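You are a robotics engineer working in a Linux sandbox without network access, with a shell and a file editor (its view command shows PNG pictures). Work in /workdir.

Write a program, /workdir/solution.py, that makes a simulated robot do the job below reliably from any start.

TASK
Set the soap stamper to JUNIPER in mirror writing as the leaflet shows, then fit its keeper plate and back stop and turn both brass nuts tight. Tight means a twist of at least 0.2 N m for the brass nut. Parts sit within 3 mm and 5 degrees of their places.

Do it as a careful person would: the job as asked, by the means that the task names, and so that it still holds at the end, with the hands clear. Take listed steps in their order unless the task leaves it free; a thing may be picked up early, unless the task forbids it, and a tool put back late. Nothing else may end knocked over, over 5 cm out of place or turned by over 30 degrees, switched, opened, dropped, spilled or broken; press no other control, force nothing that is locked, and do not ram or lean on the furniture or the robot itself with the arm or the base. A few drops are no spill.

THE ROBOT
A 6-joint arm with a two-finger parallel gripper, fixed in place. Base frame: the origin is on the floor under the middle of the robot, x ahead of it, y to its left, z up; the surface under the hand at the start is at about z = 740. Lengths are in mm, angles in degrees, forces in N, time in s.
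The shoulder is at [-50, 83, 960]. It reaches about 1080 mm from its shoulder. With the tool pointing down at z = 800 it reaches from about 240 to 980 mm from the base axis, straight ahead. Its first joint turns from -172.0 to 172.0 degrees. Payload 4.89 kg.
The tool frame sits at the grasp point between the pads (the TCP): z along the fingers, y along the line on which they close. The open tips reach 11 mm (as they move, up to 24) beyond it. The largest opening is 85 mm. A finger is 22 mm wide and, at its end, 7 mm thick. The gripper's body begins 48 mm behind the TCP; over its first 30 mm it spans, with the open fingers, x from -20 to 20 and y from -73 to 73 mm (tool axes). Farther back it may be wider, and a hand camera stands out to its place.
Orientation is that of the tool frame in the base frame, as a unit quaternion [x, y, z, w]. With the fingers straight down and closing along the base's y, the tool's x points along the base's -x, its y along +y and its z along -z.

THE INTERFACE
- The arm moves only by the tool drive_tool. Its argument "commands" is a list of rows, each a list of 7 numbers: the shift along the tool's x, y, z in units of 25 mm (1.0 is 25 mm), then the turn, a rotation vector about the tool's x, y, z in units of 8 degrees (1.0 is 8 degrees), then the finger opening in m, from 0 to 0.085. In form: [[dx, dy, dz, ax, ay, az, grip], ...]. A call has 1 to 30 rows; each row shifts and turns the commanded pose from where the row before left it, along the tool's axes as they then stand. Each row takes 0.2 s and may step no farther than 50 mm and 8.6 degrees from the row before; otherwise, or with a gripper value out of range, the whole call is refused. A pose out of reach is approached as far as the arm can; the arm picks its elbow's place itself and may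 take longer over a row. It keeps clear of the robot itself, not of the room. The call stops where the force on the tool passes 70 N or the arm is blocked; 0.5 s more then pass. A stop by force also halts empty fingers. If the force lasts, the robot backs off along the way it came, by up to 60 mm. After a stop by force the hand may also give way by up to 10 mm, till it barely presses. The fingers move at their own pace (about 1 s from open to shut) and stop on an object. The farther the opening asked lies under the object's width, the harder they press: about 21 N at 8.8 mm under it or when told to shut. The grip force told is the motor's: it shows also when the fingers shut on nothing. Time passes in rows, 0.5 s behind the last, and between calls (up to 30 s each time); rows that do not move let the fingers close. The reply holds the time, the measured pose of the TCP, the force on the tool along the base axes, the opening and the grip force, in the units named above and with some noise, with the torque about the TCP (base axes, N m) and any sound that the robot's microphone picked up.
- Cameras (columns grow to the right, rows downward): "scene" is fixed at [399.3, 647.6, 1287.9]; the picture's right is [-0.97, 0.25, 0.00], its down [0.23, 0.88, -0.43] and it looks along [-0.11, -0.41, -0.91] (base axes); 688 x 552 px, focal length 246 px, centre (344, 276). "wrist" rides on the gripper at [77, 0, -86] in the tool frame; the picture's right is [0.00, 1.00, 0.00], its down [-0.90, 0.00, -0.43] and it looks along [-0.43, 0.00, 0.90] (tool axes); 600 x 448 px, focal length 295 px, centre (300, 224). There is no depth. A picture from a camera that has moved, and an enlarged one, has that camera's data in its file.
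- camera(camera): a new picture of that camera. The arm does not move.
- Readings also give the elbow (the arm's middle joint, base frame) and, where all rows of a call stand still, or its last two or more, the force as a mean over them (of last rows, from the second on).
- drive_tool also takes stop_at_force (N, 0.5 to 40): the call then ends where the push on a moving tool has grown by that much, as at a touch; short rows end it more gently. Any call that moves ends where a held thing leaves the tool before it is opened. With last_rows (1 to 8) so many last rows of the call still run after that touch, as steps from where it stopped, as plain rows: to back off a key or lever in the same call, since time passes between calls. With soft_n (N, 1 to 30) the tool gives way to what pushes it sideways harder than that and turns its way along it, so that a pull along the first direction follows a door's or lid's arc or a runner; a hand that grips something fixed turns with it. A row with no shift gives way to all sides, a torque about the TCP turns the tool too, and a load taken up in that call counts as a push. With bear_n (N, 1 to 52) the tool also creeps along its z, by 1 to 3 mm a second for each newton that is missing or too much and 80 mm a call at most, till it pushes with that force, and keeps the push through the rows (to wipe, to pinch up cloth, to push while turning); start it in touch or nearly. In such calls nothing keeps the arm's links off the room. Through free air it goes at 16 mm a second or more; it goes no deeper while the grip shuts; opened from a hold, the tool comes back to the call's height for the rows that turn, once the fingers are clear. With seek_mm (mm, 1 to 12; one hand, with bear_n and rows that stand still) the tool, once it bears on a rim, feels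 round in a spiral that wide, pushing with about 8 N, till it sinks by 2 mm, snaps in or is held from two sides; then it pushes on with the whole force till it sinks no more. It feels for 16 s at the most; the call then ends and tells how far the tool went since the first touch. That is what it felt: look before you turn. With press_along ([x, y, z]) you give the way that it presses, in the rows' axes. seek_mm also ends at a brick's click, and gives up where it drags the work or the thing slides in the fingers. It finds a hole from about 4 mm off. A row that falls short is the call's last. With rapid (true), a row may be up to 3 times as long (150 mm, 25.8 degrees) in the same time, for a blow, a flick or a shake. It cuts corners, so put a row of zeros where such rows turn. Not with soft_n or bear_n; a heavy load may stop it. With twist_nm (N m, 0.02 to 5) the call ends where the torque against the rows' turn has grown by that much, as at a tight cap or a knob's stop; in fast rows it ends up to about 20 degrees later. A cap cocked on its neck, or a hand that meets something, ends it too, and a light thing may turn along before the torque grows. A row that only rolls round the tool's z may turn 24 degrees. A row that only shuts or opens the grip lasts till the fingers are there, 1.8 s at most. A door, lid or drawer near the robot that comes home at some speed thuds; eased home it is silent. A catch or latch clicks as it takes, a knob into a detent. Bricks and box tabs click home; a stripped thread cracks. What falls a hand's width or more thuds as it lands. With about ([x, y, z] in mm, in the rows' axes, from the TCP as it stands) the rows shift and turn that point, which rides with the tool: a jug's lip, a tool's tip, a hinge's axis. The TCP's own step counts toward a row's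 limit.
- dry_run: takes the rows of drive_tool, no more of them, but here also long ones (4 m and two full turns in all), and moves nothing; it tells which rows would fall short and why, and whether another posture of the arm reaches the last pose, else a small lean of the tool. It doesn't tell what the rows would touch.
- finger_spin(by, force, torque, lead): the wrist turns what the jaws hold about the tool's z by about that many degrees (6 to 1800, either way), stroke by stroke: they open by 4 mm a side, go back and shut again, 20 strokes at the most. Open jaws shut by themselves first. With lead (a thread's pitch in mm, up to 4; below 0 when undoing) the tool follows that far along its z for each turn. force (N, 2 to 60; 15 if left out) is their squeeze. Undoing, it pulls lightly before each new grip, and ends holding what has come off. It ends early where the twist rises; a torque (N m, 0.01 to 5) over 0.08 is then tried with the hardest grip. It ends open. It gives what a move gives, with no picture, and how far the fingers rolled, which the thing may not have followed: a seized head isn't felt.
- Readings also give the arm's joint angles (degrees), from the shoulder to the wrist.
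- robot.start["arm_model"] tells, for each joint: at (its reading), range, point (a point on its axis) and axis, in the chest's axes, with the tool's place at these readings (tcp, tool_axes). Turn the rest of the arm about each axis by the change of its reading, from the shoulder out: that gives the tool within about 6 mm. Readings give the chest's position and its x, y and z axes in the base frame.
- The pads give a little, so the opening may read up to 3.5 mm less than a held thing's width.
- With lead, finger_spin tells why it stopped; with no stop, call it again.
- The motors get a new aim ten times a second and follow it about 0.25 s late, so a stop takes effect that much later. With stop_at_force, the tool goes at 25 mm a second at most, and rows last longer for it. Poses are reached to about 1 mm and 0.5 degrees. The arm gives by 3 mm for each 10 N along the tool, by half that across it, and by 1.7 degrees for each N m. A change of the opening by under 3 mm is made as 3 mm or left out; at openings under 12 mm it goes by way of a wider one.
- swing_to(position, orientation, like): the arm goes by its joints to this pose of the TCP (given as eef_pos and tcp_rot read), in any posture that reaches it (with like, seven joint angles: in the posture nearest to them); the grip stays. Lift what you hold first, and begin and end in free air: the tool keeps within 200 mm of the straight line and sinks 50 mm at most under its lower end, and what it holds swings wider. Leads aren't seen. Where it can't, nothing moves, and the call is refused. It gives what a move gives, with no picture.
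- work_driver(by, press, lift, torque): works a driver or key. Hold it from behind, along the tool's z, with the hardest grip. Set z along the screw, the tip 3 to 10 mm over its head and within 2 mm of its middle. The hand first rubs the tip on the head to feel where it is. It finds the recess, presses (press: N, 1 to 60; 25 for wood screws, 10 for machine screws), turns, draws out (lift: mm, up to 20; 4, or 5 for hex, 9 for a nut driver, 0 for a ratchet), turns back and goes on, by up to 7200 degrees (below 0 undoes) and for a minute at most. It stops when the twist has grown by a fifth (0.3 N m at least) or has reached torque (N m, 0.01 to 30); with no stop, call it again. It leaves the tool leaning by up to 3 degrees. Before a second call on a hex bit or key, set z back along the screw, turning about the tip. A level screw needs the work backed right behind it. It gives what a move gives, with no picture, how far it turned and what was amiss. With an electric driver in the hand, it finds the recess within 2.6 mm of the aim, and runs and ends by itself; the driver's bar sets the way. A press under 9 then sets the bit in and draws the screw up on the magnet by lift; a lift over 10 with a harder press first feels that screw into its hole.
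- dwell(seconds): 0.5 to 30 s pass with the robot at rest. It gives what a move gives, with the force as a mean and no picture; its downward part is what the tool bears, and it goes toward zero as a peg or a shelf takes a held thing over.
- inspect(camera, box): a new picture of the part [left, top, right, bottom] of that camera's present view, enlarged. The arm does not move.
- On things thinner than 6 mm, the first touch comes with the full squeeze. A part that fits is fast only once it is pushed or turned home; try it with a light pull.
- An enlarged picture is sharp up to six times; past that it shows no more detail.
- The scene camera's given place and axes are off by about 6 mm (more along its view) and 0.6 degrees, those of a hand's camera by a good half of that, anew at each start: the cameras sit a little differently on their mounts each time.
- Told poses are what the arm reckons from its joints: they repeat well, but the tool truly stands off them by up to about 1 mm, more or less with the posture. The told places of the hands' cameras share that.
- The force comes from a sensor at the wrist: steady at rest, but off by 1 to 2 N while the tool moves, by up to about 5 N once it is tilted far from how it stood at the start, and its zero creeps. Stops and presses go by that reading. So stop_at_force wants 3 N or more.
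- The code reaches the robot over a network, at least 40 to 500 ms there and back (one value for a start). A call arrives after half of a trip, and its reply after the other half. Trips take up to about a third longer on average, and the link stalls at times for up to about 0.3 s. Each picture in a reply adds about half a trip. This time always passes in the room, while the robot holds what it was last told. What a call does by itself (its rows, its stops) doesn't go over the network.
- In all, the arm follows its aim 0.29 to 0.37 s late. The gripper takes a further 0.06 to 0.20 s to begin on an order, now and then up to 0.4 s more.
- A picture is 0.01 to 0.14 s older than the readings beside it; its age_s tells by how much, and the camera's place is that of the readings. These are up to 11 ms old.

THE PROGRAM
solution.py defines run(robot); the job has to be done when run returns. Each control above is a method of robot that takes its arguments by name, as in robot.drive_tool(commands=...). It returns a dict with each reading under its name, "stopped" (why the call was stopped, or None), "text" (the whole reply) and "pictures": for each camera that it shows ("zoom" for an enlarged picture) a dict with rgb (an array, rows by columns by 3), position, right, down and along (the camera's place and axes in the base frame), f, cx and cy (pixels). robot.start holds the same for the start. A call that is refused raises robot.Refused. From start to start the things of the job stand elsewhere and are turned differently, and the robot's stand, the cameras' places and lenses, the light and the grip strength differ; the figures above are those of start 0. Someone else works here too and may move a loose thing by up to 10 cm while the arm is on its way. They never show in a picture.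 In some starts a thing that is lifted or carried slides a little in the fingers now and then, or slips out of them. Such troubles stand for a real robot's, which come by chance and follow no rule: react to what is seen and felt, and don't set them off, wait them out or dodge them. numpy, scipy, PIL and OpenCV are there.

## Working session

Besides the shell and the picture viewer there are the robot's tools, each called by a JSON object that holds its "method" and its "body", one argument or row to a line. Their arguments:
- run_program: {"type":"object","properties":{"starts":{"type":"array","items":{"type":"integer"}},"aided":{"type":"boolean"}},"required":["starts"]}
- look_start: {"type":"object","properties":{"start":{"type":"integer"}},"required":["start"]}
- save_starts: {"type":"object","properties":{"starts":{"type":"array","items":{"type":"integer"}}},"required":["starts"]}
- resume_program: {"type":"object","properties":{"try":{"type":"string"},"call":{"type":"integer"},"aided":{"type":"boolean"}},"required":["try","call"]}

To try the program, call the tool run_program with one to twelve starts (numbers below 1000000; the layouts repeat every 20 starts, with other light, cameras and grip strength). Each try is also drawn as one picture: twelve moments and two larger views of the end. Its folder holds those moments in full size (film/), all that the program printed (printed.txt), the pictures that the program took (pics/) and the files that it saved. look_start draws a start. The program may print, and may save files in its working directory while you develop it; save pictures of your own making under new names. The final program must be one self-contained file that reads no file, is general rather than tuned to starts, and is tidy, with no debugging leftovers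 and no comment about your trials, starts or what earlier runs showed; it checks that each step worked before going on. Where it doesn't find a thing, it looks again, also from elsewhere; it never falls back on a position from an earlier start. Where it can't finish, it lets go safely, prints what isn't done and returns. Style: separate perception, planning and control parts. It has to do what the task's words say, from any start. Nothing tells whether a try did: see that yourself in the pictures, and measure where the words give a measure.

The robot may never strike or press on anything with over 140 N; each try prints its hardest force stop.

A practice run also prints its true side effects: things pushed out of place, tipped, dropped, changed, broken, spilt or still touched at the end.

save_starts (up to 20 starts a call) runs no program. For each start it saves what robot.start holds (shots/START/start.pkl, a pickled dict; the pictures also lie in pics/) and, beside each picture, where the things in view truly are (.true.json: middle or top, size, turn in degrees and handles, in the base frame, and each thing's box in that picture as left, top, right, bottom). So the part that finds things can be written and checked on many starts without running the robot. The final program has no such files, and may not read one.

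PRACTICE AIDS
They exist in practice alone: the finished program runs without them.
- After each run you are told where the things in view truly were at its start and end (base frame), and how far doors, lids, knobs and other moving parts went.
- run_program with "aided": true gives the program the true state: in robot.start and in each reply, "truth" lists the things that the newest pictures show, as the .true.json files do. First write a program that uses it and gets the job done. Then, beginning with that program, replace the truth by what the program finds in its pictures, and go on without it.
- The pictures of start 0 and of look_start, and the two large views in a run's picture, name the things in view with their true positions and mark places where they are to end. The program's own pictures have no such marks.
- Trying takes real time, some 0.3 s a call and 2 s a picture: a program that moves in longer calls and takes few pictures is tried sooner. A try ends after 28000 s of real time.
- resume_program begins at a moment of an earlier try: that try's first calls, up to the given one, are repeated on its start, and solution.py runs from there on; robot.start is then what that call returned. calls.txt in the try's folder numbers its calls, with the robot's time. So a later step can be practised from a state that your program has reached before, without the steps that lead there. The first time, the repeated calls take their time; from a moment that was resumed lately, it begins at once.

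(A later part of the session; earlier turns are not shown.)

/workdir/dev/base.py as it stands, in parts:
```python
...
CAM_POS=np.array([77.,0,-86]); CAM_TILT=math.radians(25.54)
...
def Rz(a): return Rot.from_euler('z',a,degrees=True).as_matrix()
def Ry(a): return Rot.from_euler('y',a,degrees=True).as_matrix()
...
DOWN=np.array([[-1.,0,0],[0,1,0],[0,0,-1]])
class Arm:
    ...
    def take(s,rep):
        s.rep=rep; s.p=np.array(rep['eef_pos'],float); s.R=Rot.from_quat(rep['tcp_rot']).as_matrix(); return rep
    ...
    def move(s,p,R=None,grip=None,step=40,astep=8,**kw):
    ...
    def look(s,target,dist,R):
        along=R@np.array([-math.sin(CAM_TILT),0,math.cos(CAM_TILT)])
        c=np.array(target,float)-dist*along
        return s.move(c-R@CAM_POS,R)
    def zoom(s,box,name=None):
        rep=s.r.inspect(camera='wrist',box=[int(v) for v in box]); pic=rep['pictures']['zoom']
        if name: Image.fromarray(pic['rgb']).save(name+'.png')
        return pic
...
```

View /workdir/pics/leaf_all.png

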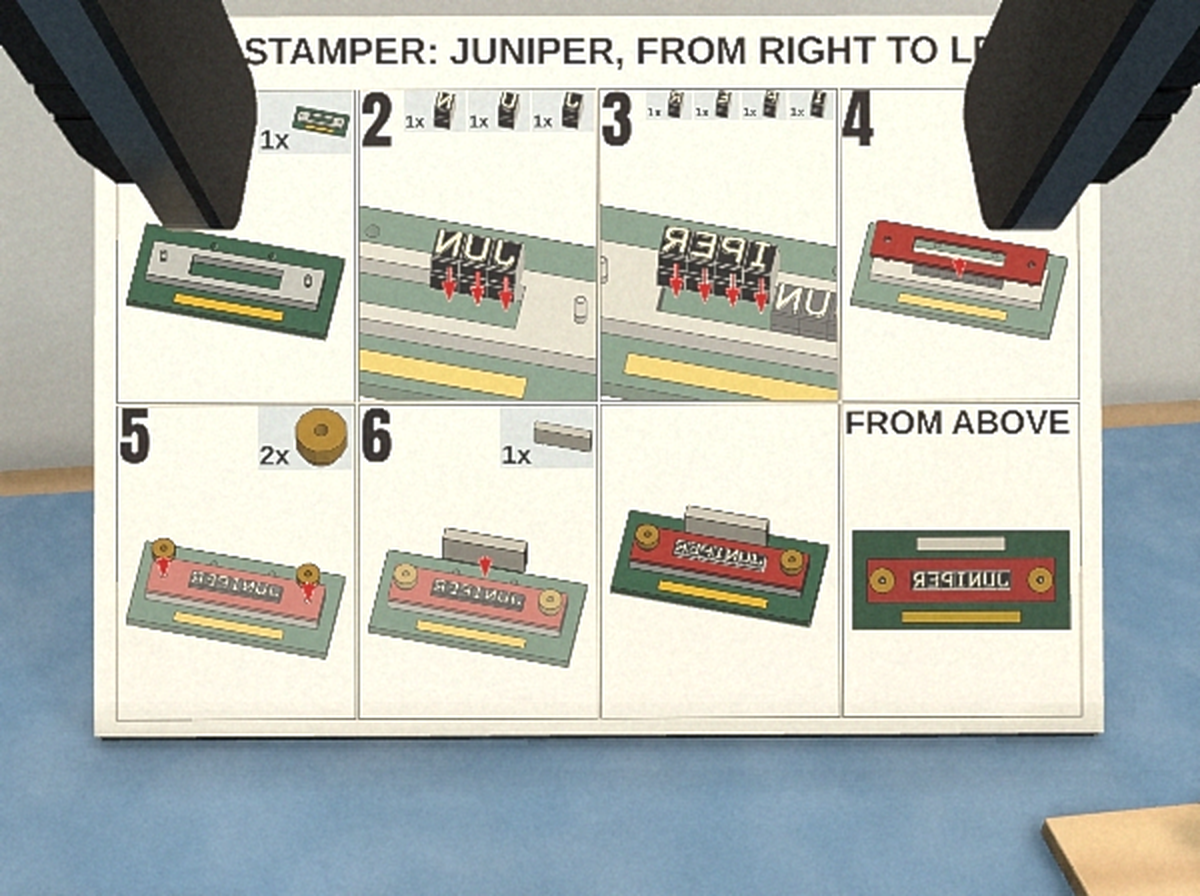

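View /workdir/pics/leaf.png

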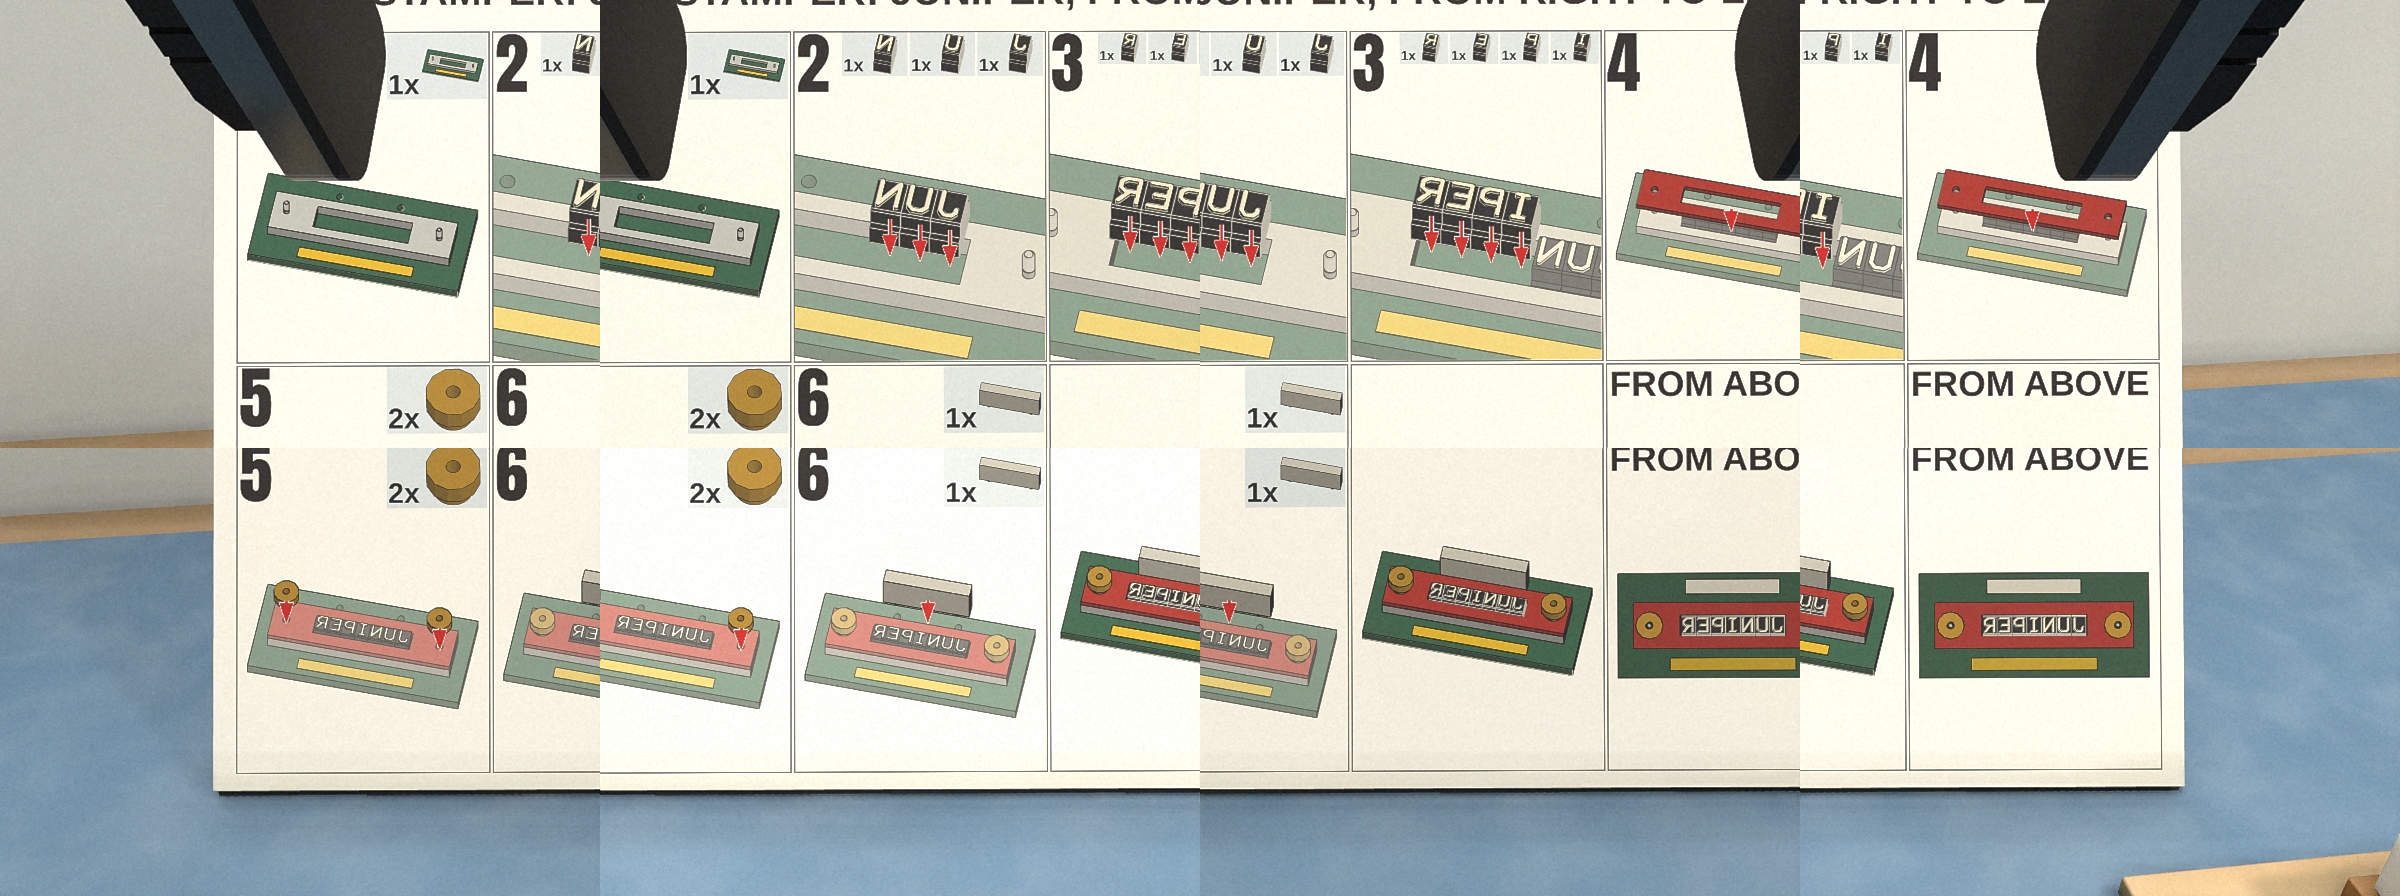

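View /workdir/runs/003_start1/film.png

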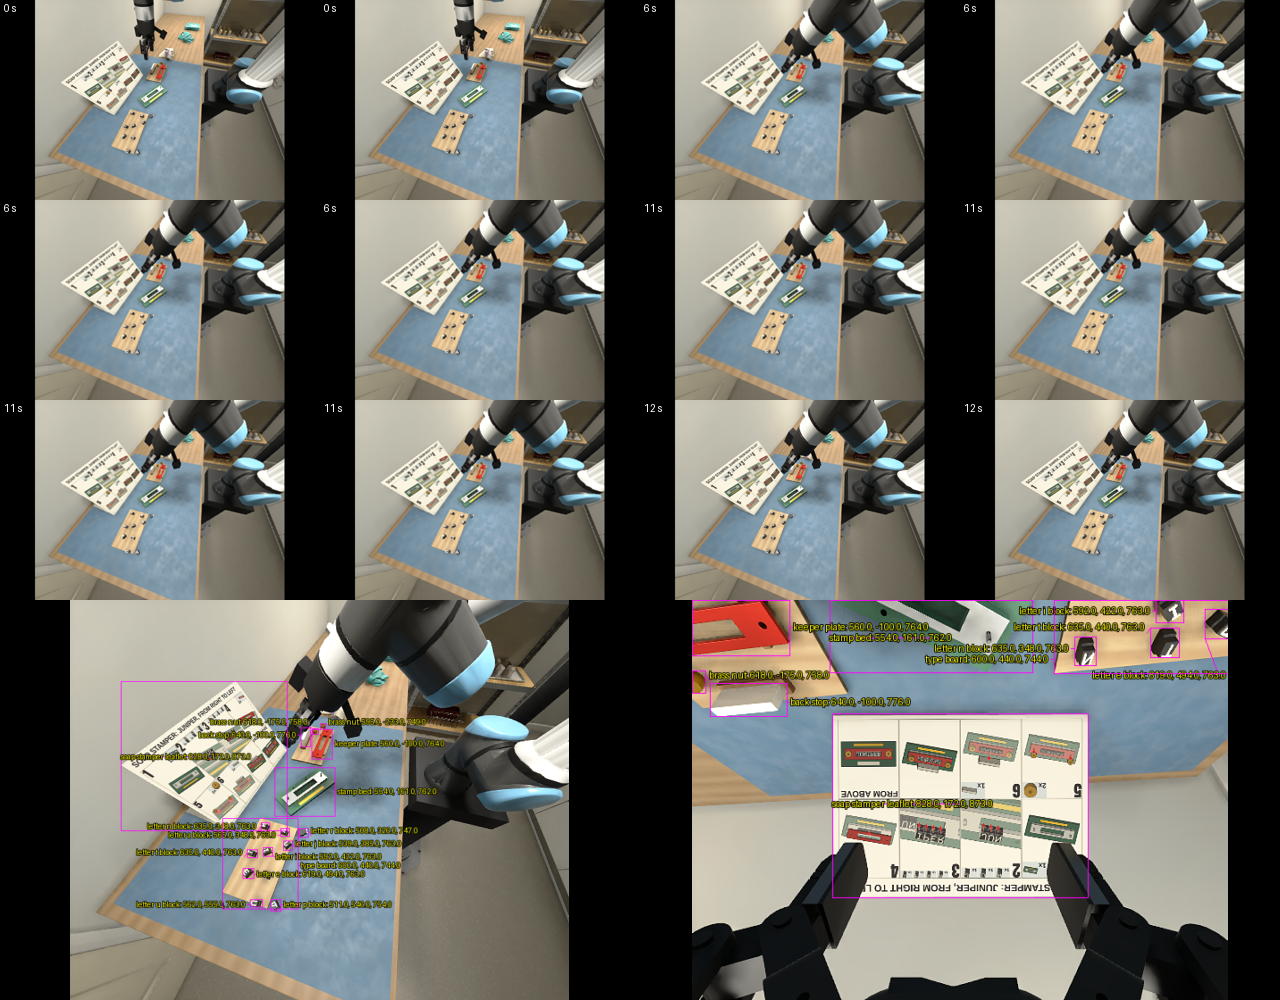

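```bash
cd /workdir; cat >> dev/base.py <<'EOF'
def project(pic,P):
    d=np.asarray(P,float)-pic['position']
    z=d@pic['along']
    return np.stack([pic['cx']+pic['f']*(d@pic['right'])/z, pic['cy']+pic['f']*(d@pic['down'])/z],-1)
def wristcam(a):
    R=a.R
    return dict(position=a.p+R@CAM_POS,right=R[:,1],down=R@np.array([-math.cos(CAM_TILT),0,-math.sin(CAM_TILT)]),along=R@np.array([-math.sin(CAM_TILT),0,math.cos(CAM_TILT)]),f=295.,cx=300.,cy=224.)
def zoomat(a,P,z,name):
    u,v=project(wristcam(a),P); w=300/z; h=224/z
    u=min(max(u,w),600-w); v=min(max(v,h),448-h)
    pic=a.zoom([round(u-w),round(v-h),round(u+w),round(v+h)],name)
    pickle.dump(dict(pic=pic,p=a.p,R=a.R),open(name+'.pkl','wb'))
    return pic
EOF
cat > dev/e2.py <<'EOF'
def run(robot):
    a=Arm(robot)
    V=Ry(25.54)@DOWN   # camera looks straight down
    a.move([520,150,1000])
    Rb=Rz(-32)
    a.look([554,161,760],250,Rb@V); zoomat(a,[554,161,760],2,'bed_top')
    zoomat(a,np.array([554,161,770])+Rb@[0,55,0],4,'bed_top_l')
    zoomat(a,np.array([554,161,770])+Rb@[0,-55,0],4,'bed_top_r')
    a.look([554,161,760],250,Rb@Ry(-30)@DOWN); zoomat(a,[554,161,760],2,'bed_obl')
    zoomat(a,np.array([554,161,770])+Rb@[0,75,0],6,'bed_obl_l')
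    a.move([500,350,950],DOWN)
    a.look([570,440,760],300,V); zoomat(a,[570,440,760],1.7,'type_top')
    a.look([550,345,760],220,V); zoomat(a,[550,345,760],3,'type_top2')
    zoomat(a,[508,326,747],6,'r_top')
    a.look([550,345,760],220,Ry(-25)@DOWN); zoomat(a,[550,345,760],4,'type_obl')
    zoomat(a,[508,326,747],6,'r_obl')
    zoomat(a,[565,348,763],6,'a_obl')
    a.look([508,326,747],200,Rz(90)@Ry(-20)@DOWN); zoomat(a,[508,326,747],6,'r_obl2')
    a.look([508,326,747],200,Rz(-90)@Ry(-20)@DOWN); zoomat(a,[508,326,747],6,'r_obl3')
    a.move([500,-100,950],DOWN)
    a.look([600,-120,760],280,V); zoomat(a,[600,-120,760],1.7,'fit_top')
    a.look([600,-120,760],280,Ry(-30)@DOWN); zoomat(a,[600,-120,760],2,'fit_obl')
    zoomat(a,[618,-175,758],6,'nut_obl')
    a.look([620,-150,760],260,Rz(90)@Ry(-35)@DOWN); zoomat(a,[600,-150,760],2.5,'fit_obl2')
    zoomat(a,[595,-233,749],6,'nut_obl2')
EOF
cat dev/base.py dev/e2.py > solution.py
cat > dev/sheet.py <<'EOF'
import sys
from PIL import Image
out=sys.argv[1]; n=int(sys.argv[2]); fs=sys.argv[3:]
ims=[Image.open(f).convert('RGB') for f in fs]
w,h=600,448
W=Image.new('RGB',(w*n,h*((len(ims)+n-1)//n)))
for i,im in enumerate(ims):
    im.thumbnail((w,h)); W.paste(im,(i%n*w,i//n*h))
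W.save(out)
EOF
```

```text
(no output)
```

{"method": "run_program", "body": {
  "starts": [1]
}}

```text
start 1: the program ran to its end; ended at 50 s after 31 calls; force stops 0; side effects: none; picture: runs/004_start1/film.png
truly, at the start (base frame, mm): stamp bed middle [554.0, 161.0, 762.0], turned -122.0 degrees; letter j block middle [539.0, 385.0, 763.0], turned 152.0 degrees; letter u block middle [562.0, 555.0, 763.0], turned 98.0 degrees; letter n block middle [635.0, 348.0, 763.0], turned -90.0 degrees; letter i block middle [592.0, 422.0, 763.0], turned 131.0 degrees; letter p block middle [511.0, 546.0, 754.0], turned -129.0 degrees; letter e block middle [619.0, 494.0, 763.0], turned -24.0 degrees; letter r block middle [508.0, 326.0, 747.0], turned -70.0 degrees; keeper plate middle [560.0, -100.0, 764.0], turned -90.0 degrees; back stop middle [640.0, -100.0, 776.0], turned -90.0 degrees; brass nut middle [618.0, -175.0, 758.0], turned -146.0 degrees; brass nut middle [595.0, -233.0, 749.0], turned -73.0 degrees; fittings board middle [600.0, -100.0, 750.0], turned -90.0 degrees; soap stamper leaflet middle [828.0, 172.0, 873.0], turned -96.0 degrees; letter a block middle [565.0, 348.0, 763.0], turned -90.0 degrees
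truly, at the end (base frame, mm): stamp bed middle [554.0, 161.0, 762.0], turned -122.0 degrees; letter j block middle [539.0, 385.0, 763.0], turned 152.0 degrees; letter u block middle [562.0, 555.0, 763.0], turned 98.0 degrees; letter n block middle [635.0, 348.0, 763.0], turned -90.0 degrees; letter i block middle [592.0, 422.0, 763.0], turned 131.0 degrees; letter p block middle [511.0, 546.0, 754.0], turned -129.0 degrees; letter e block middle [619.0, 494.0, 763.0], turned -24.0 degrees; letter r block middle [508.0, 326.0, 747.0], turned -70.0 degrees; keeper plate middle [560.0, -100.0, 764.0], turned -90.0 degrees; back stop middle [640.0, -100.0, 776.0], turned -90.0 degrees; brass nut middle [618.0, -175.0, 758.0], turned -146.0 degrees; brass nut middle [595.0, -233.0, 749.0], turned -73.0 degrees; face cloth middle [561.0, -407.0, 760.0], its own corners [[581.0, -333.0, 745.0], [505.0, -396.0, 743.0], [539.0, -550.0, 743.0], [657.0, -346.0, 745.0]], 35% lying open; fittings board middle [600.0, -100.0, 750.0], turned -90.0 degrees
```

```bash
cd /workdir/runs/004_start1; python3 ../../dev/sheet.py ../../pics/s1.png 3 bed_top.png bed_top_l.png bed_top_r.png bed_obl.png bed_obl_l.png type_top.png;  python3 ../../dev/sheet.py ../../pics/s2.png 3 type_top2.png r_top.png type_obl.png r_obl.png a_obl.png r_obl2.png; python3 ../../dev/sheet.py ../../pics/s3.png 3 r_obl3.png fit_top.png fit_obl.png nut_obl.png fit_obl2.png nut_obl2.png
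```

```text
(no output)
```

View /workdir/pics/s1.png

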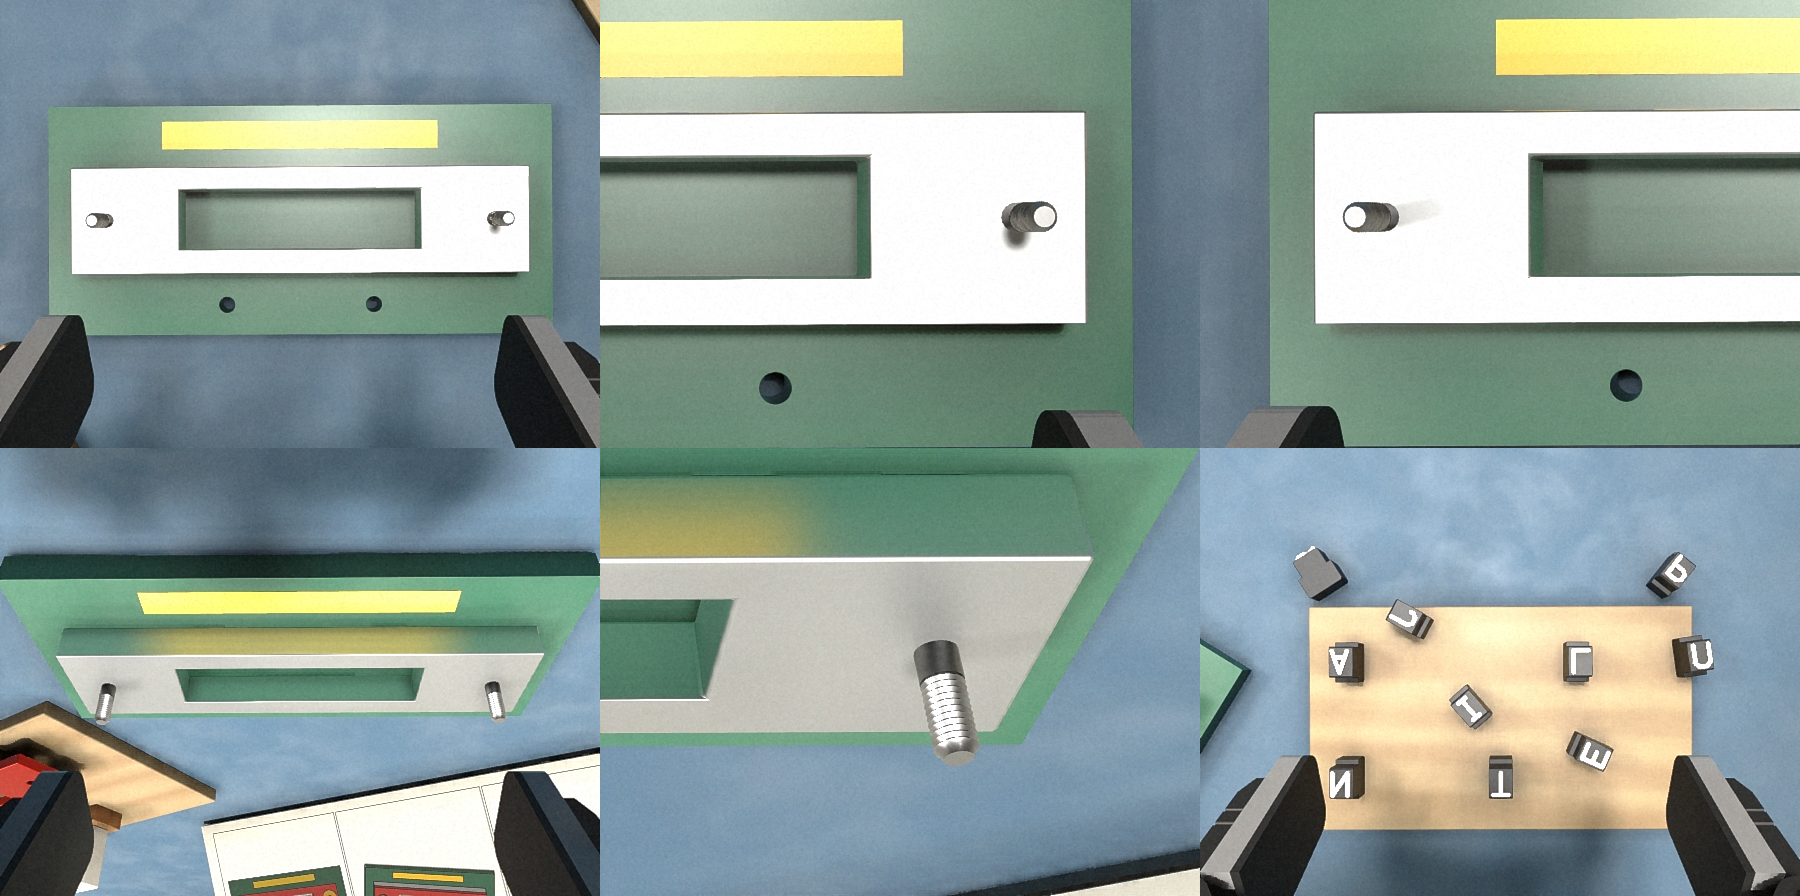

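View /workdir/pics/s2.png

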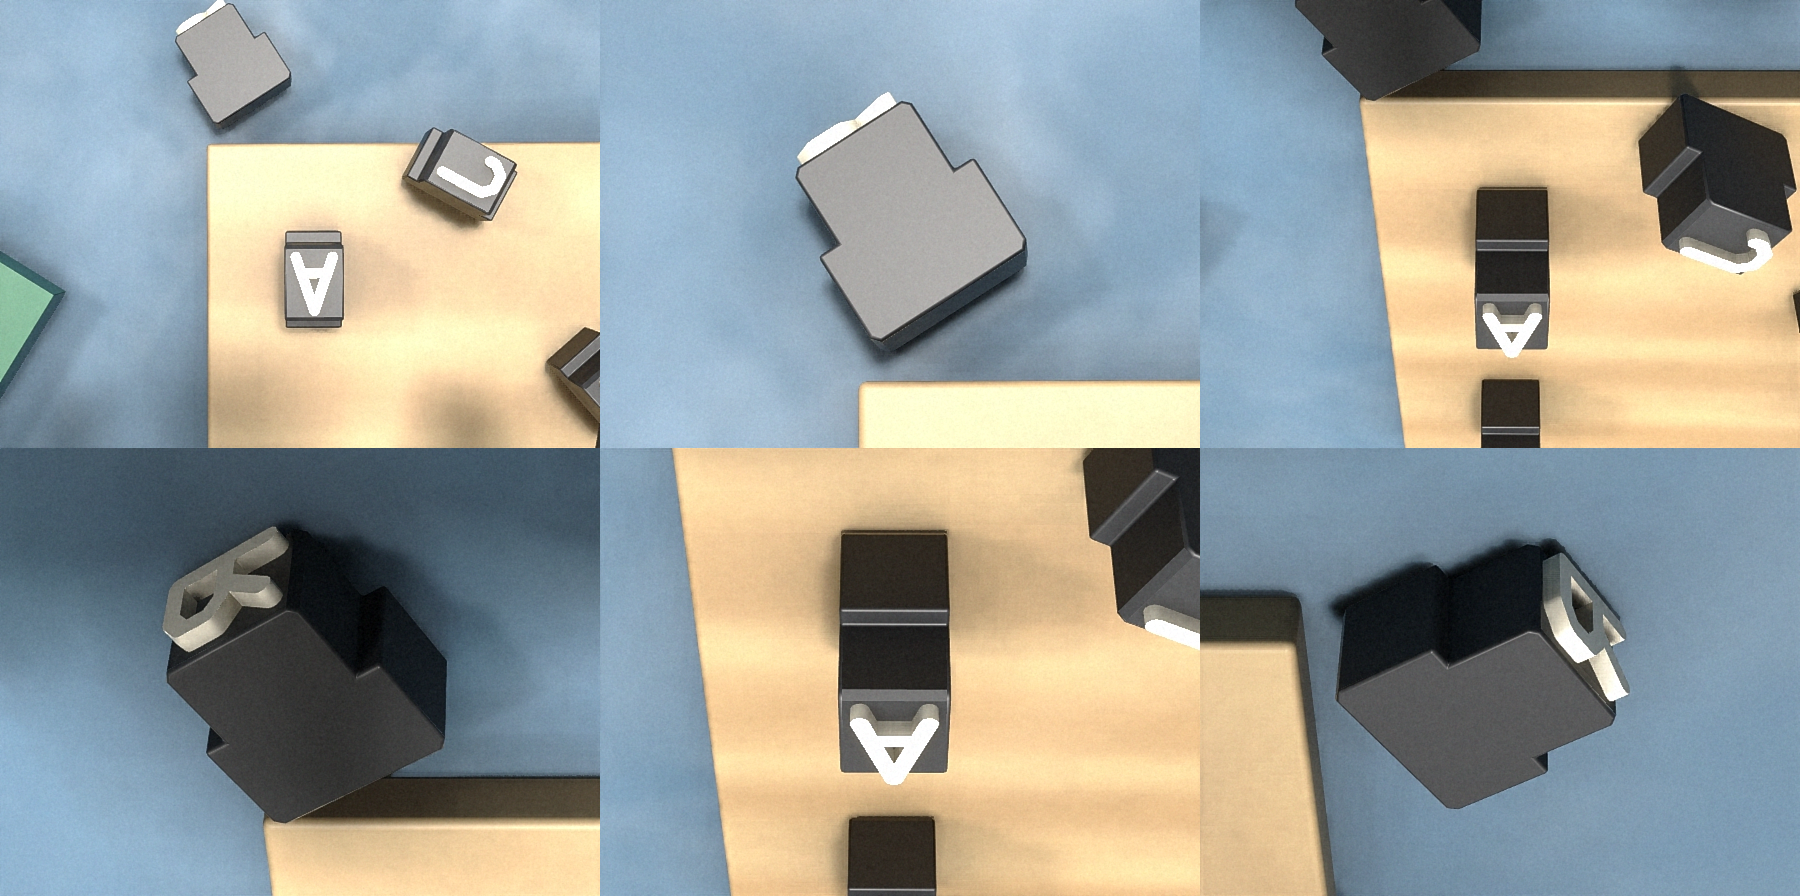

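View /workdir/pics/s3.png

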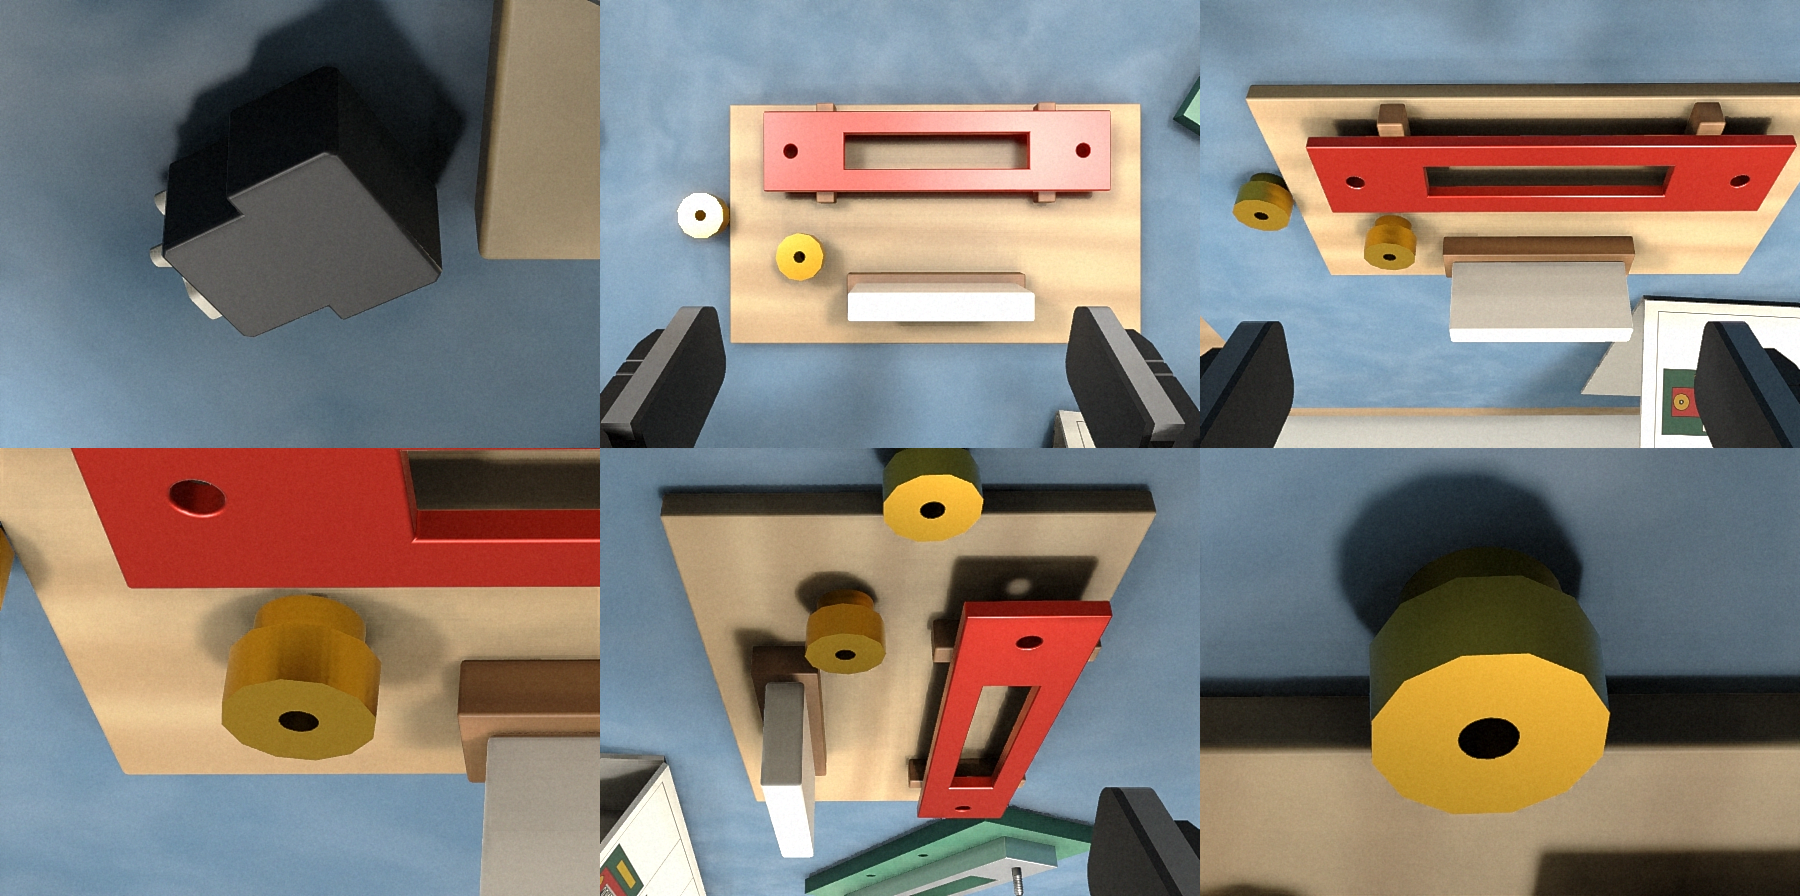

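```bash
cd /workdir; cat > dev/e3.py <<'EOF'
def run(robot):
    a=Arm(robot); log=[]; seen={}
    def keep(rep,key,tag):
        for t in rep['truth']:
            if 'yaw' in t: seen[(t['name'],tuple(t['centre']))]=t
        log.append(dict(tag=tag,pic=rep['pictures'][key],p=a.p,R=a.R,q=a.rep['joint angles']))
    def zat(P,z,tag):
        u,v=project(wristcam(a),P); w=300/z; h=224/z
        u=min(max(u,w),600-w); v=min(max(v,h),448-h)
        keep(robot.inspect(camera='wrist',box=[round(u-w),round(v-h),round(u+w),round(v+h)]),'zoom',tag)
    a.move([a.p[0],a.p[1],1070],DOWN)
    for y in (550,230,-100):
        a.move([640,y,1070],DOWN)
        keep(robot.camera(camera='wrist'),'wrist',f'full{y}')
        if y==230: zat([t for t in seen.values() if t['name']=='stamp bed'][0]['centre'],2.5,'bed'); continue
        for t in list(seen.values()):
            if abs(t['centre'][1]-y)<300 and (('block' in t['name'] and y>0) or (y<0 and t['name'] in('brass nut','back stop'))):
                zat(t['centre'],6 if t['name']!='back stop' else 4.5,('A',t['name'],tuple(t['centre'])))
        if y<0: zat([t for t in seen.values() if t['name']=='keeper plate'][0]['centre'],2.5,'plate')
    for y,yy in ((-100,-250),(550,400)):
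        a.move([480,yy,1030],Rz(25)@Ry(-12)@DOWN)
        keep(robot.camera(camera='wrist'),'wrist',f'fullB{y}')
        for t in list(seen.values()):
            if abs(t['centre'][1]-y)<300 and (('block' in t['name'] and y>0) or (y<0 and t['name'] in('brass nut','back stop'))):
                zat(t['centre'],6 if t['name']!='back stop' else 4.5,('B',t['name'],tuple(t['centre'])))
    pickle.dump(dict(log=log,truth=list(seen.values())),open('data.pkl','wb'))
    for k in range(6):
        p0=a.p.copy(); rep=a.take(robot.drive_tool(commands=[[0.3/25*(k>1),0,0,0,0,0,0.085]])); print(k,np.round(a.R.T@(a.p-p0),2),rep['eef_pos'],rep['tcp_rot'],rep['force'])
EOF
cat dev/base.py dev/e3.py > solution.py
```

```text
(no output)
```

{"method": "run_program", "body": {
  "starts": [10,12],
  "aided": true
}}

```text
start 10: the program ran to its end; ended at 31 s after 45 calls; force stops 0; side effects: none; picture: runs/005_start10/film.png
truly, at the start (base frame, mm): stamp bed middle [603.0, 227.0, 762.0], turned -82.0 degrees; letter j block middle [650.0, 632.0, 747.0], turned -116.0 degrees; letter u block middle [766.0, 634.0, 747.0], turned 147.0 degrees; letter n block middle [743.0, 452.0, 763.0], turned 91.0 degrees; letter i block middle [602.0, 397.0, 752.0], turned 106.0 degrees; letter p block middle [637.0, 574.0, 763.0], turned 107.0 degrees; letter e block middle [741.0, 521.0, 763.0], turned 98.0 degrees; letter r block middle [611.0, 477.0, 754.0], turned -91.0 degrees; keeper plate middle [660.0, -50.0, 764.0], turned -90.0 degrees; back stop middle [705.0, -32.0, 763.0], turned 90.0 degrees; brass nut middle [740.0, 47.0, 758.0], turned 90.0 degrees; brass nut middle [709.0, -192.0, 749.0], turned 90.0 degrees; fittings board middle [700.0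, -50.0, 750.0], turned -90.0 degrees; soap stamper leaflet middle [925.0, 125.0, 873.0], turned -80.0 degrees
truly, at the end (base frame, mm): stamp bed middle [603.0, 227.0, 762.0], turned -82.0 degrees; letter j block middle [650.0, 632.0, 747.0], turned -116.0 degrees; letter u block middle [766.0, 634.0, 747.0], turned 147.0 degrees; letter n block middle [743.0, 452.0, 763.0], turned 91.0 degrees; letter i block middle [602.0, 397.0, 752.0], turned 106.0 degrees; letter p block middle [637.0, 574.0, 763.0], turned 107.0 degrees; letter e block middle [741.0, 521.0, 763.0], turned 98.0 degrees; letter r block middle [611.0, 477.0, 754.0], turned -91.0 degrees; keeper plate middle [660.0, -50.0, 764.0], turned -90.0 degrees; back stop middle [705.0, -32.0, 763.0], turned 90.0 degrees; brass nut middle [709.0, -192.0, 749.0], turned 90.0 degrees; letter a block middle [665.0, 398.0, 763.0], turned -90.0 degrees; letter l block middle [665.0, 536.0, 763.0], turned -90.0 degrees; type board middle [700.0, 490.0, 744.0], turned -90.0 degrees; letter t block middle [735.0, 490.0, 763.0], turned -90.0 degrees
0 [ 0.02  1.56 -0.11] [479.8, 400.8, 1028.6] [-0.216, 0.971, 0.022, 0.099] [0.1, -0.3, -0.2]
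1 [ 0.06 -0.09  0.09] [479.8, 400.7, 1028.5] [-0.216, 0.971, 0.022, 0.099] [0.0, -0.3, -0.3]
2 [0. 0. 0.] [479.8, 400.7, 1028.5] [-0.216, 0.971, 0.022, 0.099] [-0.2, -0.1, -0.5]
3 [ 0.65 -0.46 -0.13] [479.4, 400.0, 1028.5] [-0.216, 0.971, 0.022, 0.099] [0.0, -0.2, 0.2]
4 [0.02 0.   0.1 ] [479.4, 400.0, 1028.4] [-0.216, 0.971, 0.022, 0.099] [0.0, -0.5, -0.3]
5 [-0.02 -0.   -0.1 ] [479.4, 400.0, 1028.5] [-0.216, 0.971, 0.022, 0.099] [0.1, -0.2, -0.2]

start 12: the program ran to its end; ended at 26 s after 45 calls; force stops 0; side effects: none; picture: runs/005_start12/film.png
truly, at the start (base frame, mm): stamp bed middle [603.0, 279.0, 762.0], turned -14.0 degrees; letter j block middle [607.0, 554.0, 747.0], turned -123.0 degrees; letter u block middle [716.0, 736.0, 747.0], turned -132.0 degrees; letter n block middle [735.0, 498.0, 763.0], turned -90.0 degrees; letter i block middle [730.0, 674.0, 763.0], turned -114.0 degrees; letter p block middle [611.0, 720.0, 754.0], turned -50.0 degrees; letter e block middle [688.0, 574.0, 763.0], turned -83.0 degrees; letter r block middle [674.0, 671.0, 763.0], turned -16.0 degrees; keeper plate middle [660.0, 50.0, 764.0], turned -90.0 degrees; back stop middle [751.0, -25.0, 756.0], turned -178.0 degrees; brass nut middle [739.0, 132.0, 758.0], turned 46.0 degrees; brass nut middle [750.0, -97.0, 753.0], turned 7.0 degrees; fittings board middle [700.0, 50.0, 750.0], turned -90.0 degrees; face cloth middle [661.0, -257.0, 760.0], its own corners [[680.0, -184.0, 745.0], [605.0, -246.0, 743.0], [639.0, -401.0, 743.0], [757.0, -196.0, 745.0]], 35% lying open
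truly, at the end (base frame, mm): stamp bed middle [603.0, 279.0, 762.0], turned -14.0 degrees; letter j block middle [607.0, 554.0, 747.0], turned -123.0 degrees; letter u block middle [716.0, 736.0, 747.0], turned -132.0 degrees; letter n block middle [735.0, 498.0, 763.0], turned -90.0 degrees; letter i block middle [730.0, 674.0, 763.0], turned -114.0 degrees; letter p block middle [611.0, 720.0, 754.0], turned -50.0 degrees; letter e block middle [688.0, 574.0, 763.0], turned -83.0 degrees; letter r block middle [674.0, 671.0, 763.0], turned -16.0 degrees; keeper plate middle [660.0, 50.0, 764.0], turned -90.0 degrees; brass nut middle [739.0, 132.0, 758.0], turned 46.0 degrees; letter a block middle [665.0, 498.0, 763.0], turned -90.0 degrees; letter l block middle [665.0, 636.0, 763.0], turned -90.0 degrees; type board middle [700.0, 590.0, 744.0], turned -90.0 degrees; letter t block middle [735.0, 590.0, 763.0], turned -90.0 degrees
0 [ 0.07  0.18 -0.32] [480.0, 399.6, 1030.4] [-0.217, 0.971, 0.023, 0.1] [0.1, -0.4, 0.5]
1 [0. 0. 0.] [480.0, 399.6, 1030.4] [-0.217, 0.971, 0.023, 0.1] [0.2, -0.5, 0.7]
2 [0. 0. 0.] [480.0, 399.6, 1030.4] [-0.217, 0.971, 0.023, 0.1] [0.4, -0.3, 0.5]
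3 [0. 0. 0.] [480.0, 399.6, 1030.4] [-0.217, 0.971, 0.023, 0.1] [0.2, -0.9, 0.6]
4 [ 1.06 -0.38 -0.12] [479.2, 398.8, 1030.3] [-0.217, 0.971, 0.023, 0.1] [0.1, -0.4, 0.2]
5 [0. 0. 0.] [479.2, 398.8, 1030.3] [-0.217, 0.971, 0.023, 0.1] [-0.3, -0.5, 0.4]
```

```bash
ls /workdir/runs
```

```text
002_start1
003_start1
004_start1
005_start10
005_start12
```

```bash
cd /workdir; cat > dev/dsheet.py <<'EOF'
import sys,pickle
from PIL import Image
d=pickle.load(open(sys.argv[1]+'/data.pkl','rb'))['log']
sel=sys.argv[3] if len(sys.argv)>3 else ''
d=[e for e in d if any(s in str(e['tag']) for s in sel.split(','))]
n=int(sys.argv[4]) if len(sys.argv)>4 else 6
w=min(600,1800//n);h=w*448//600
W=Image.new('RGB',(w*n,h*((len(d)+n-1)//n)))
for i,e in enumerate(d): W.paste(Image.fromarray(e['pic']['rgb']).resize((w,h),Image.LANCZOS),(i%n*w,i//n*h))
W.save(sys.argv[2])
EOF
python3 dev/dsheet.py runs/005_start10 pics/s1.png; python3 dev/dsheet.py runs/005_start12 pics/s2.png 'stop,nut' 3
```

```text
(no output)
```

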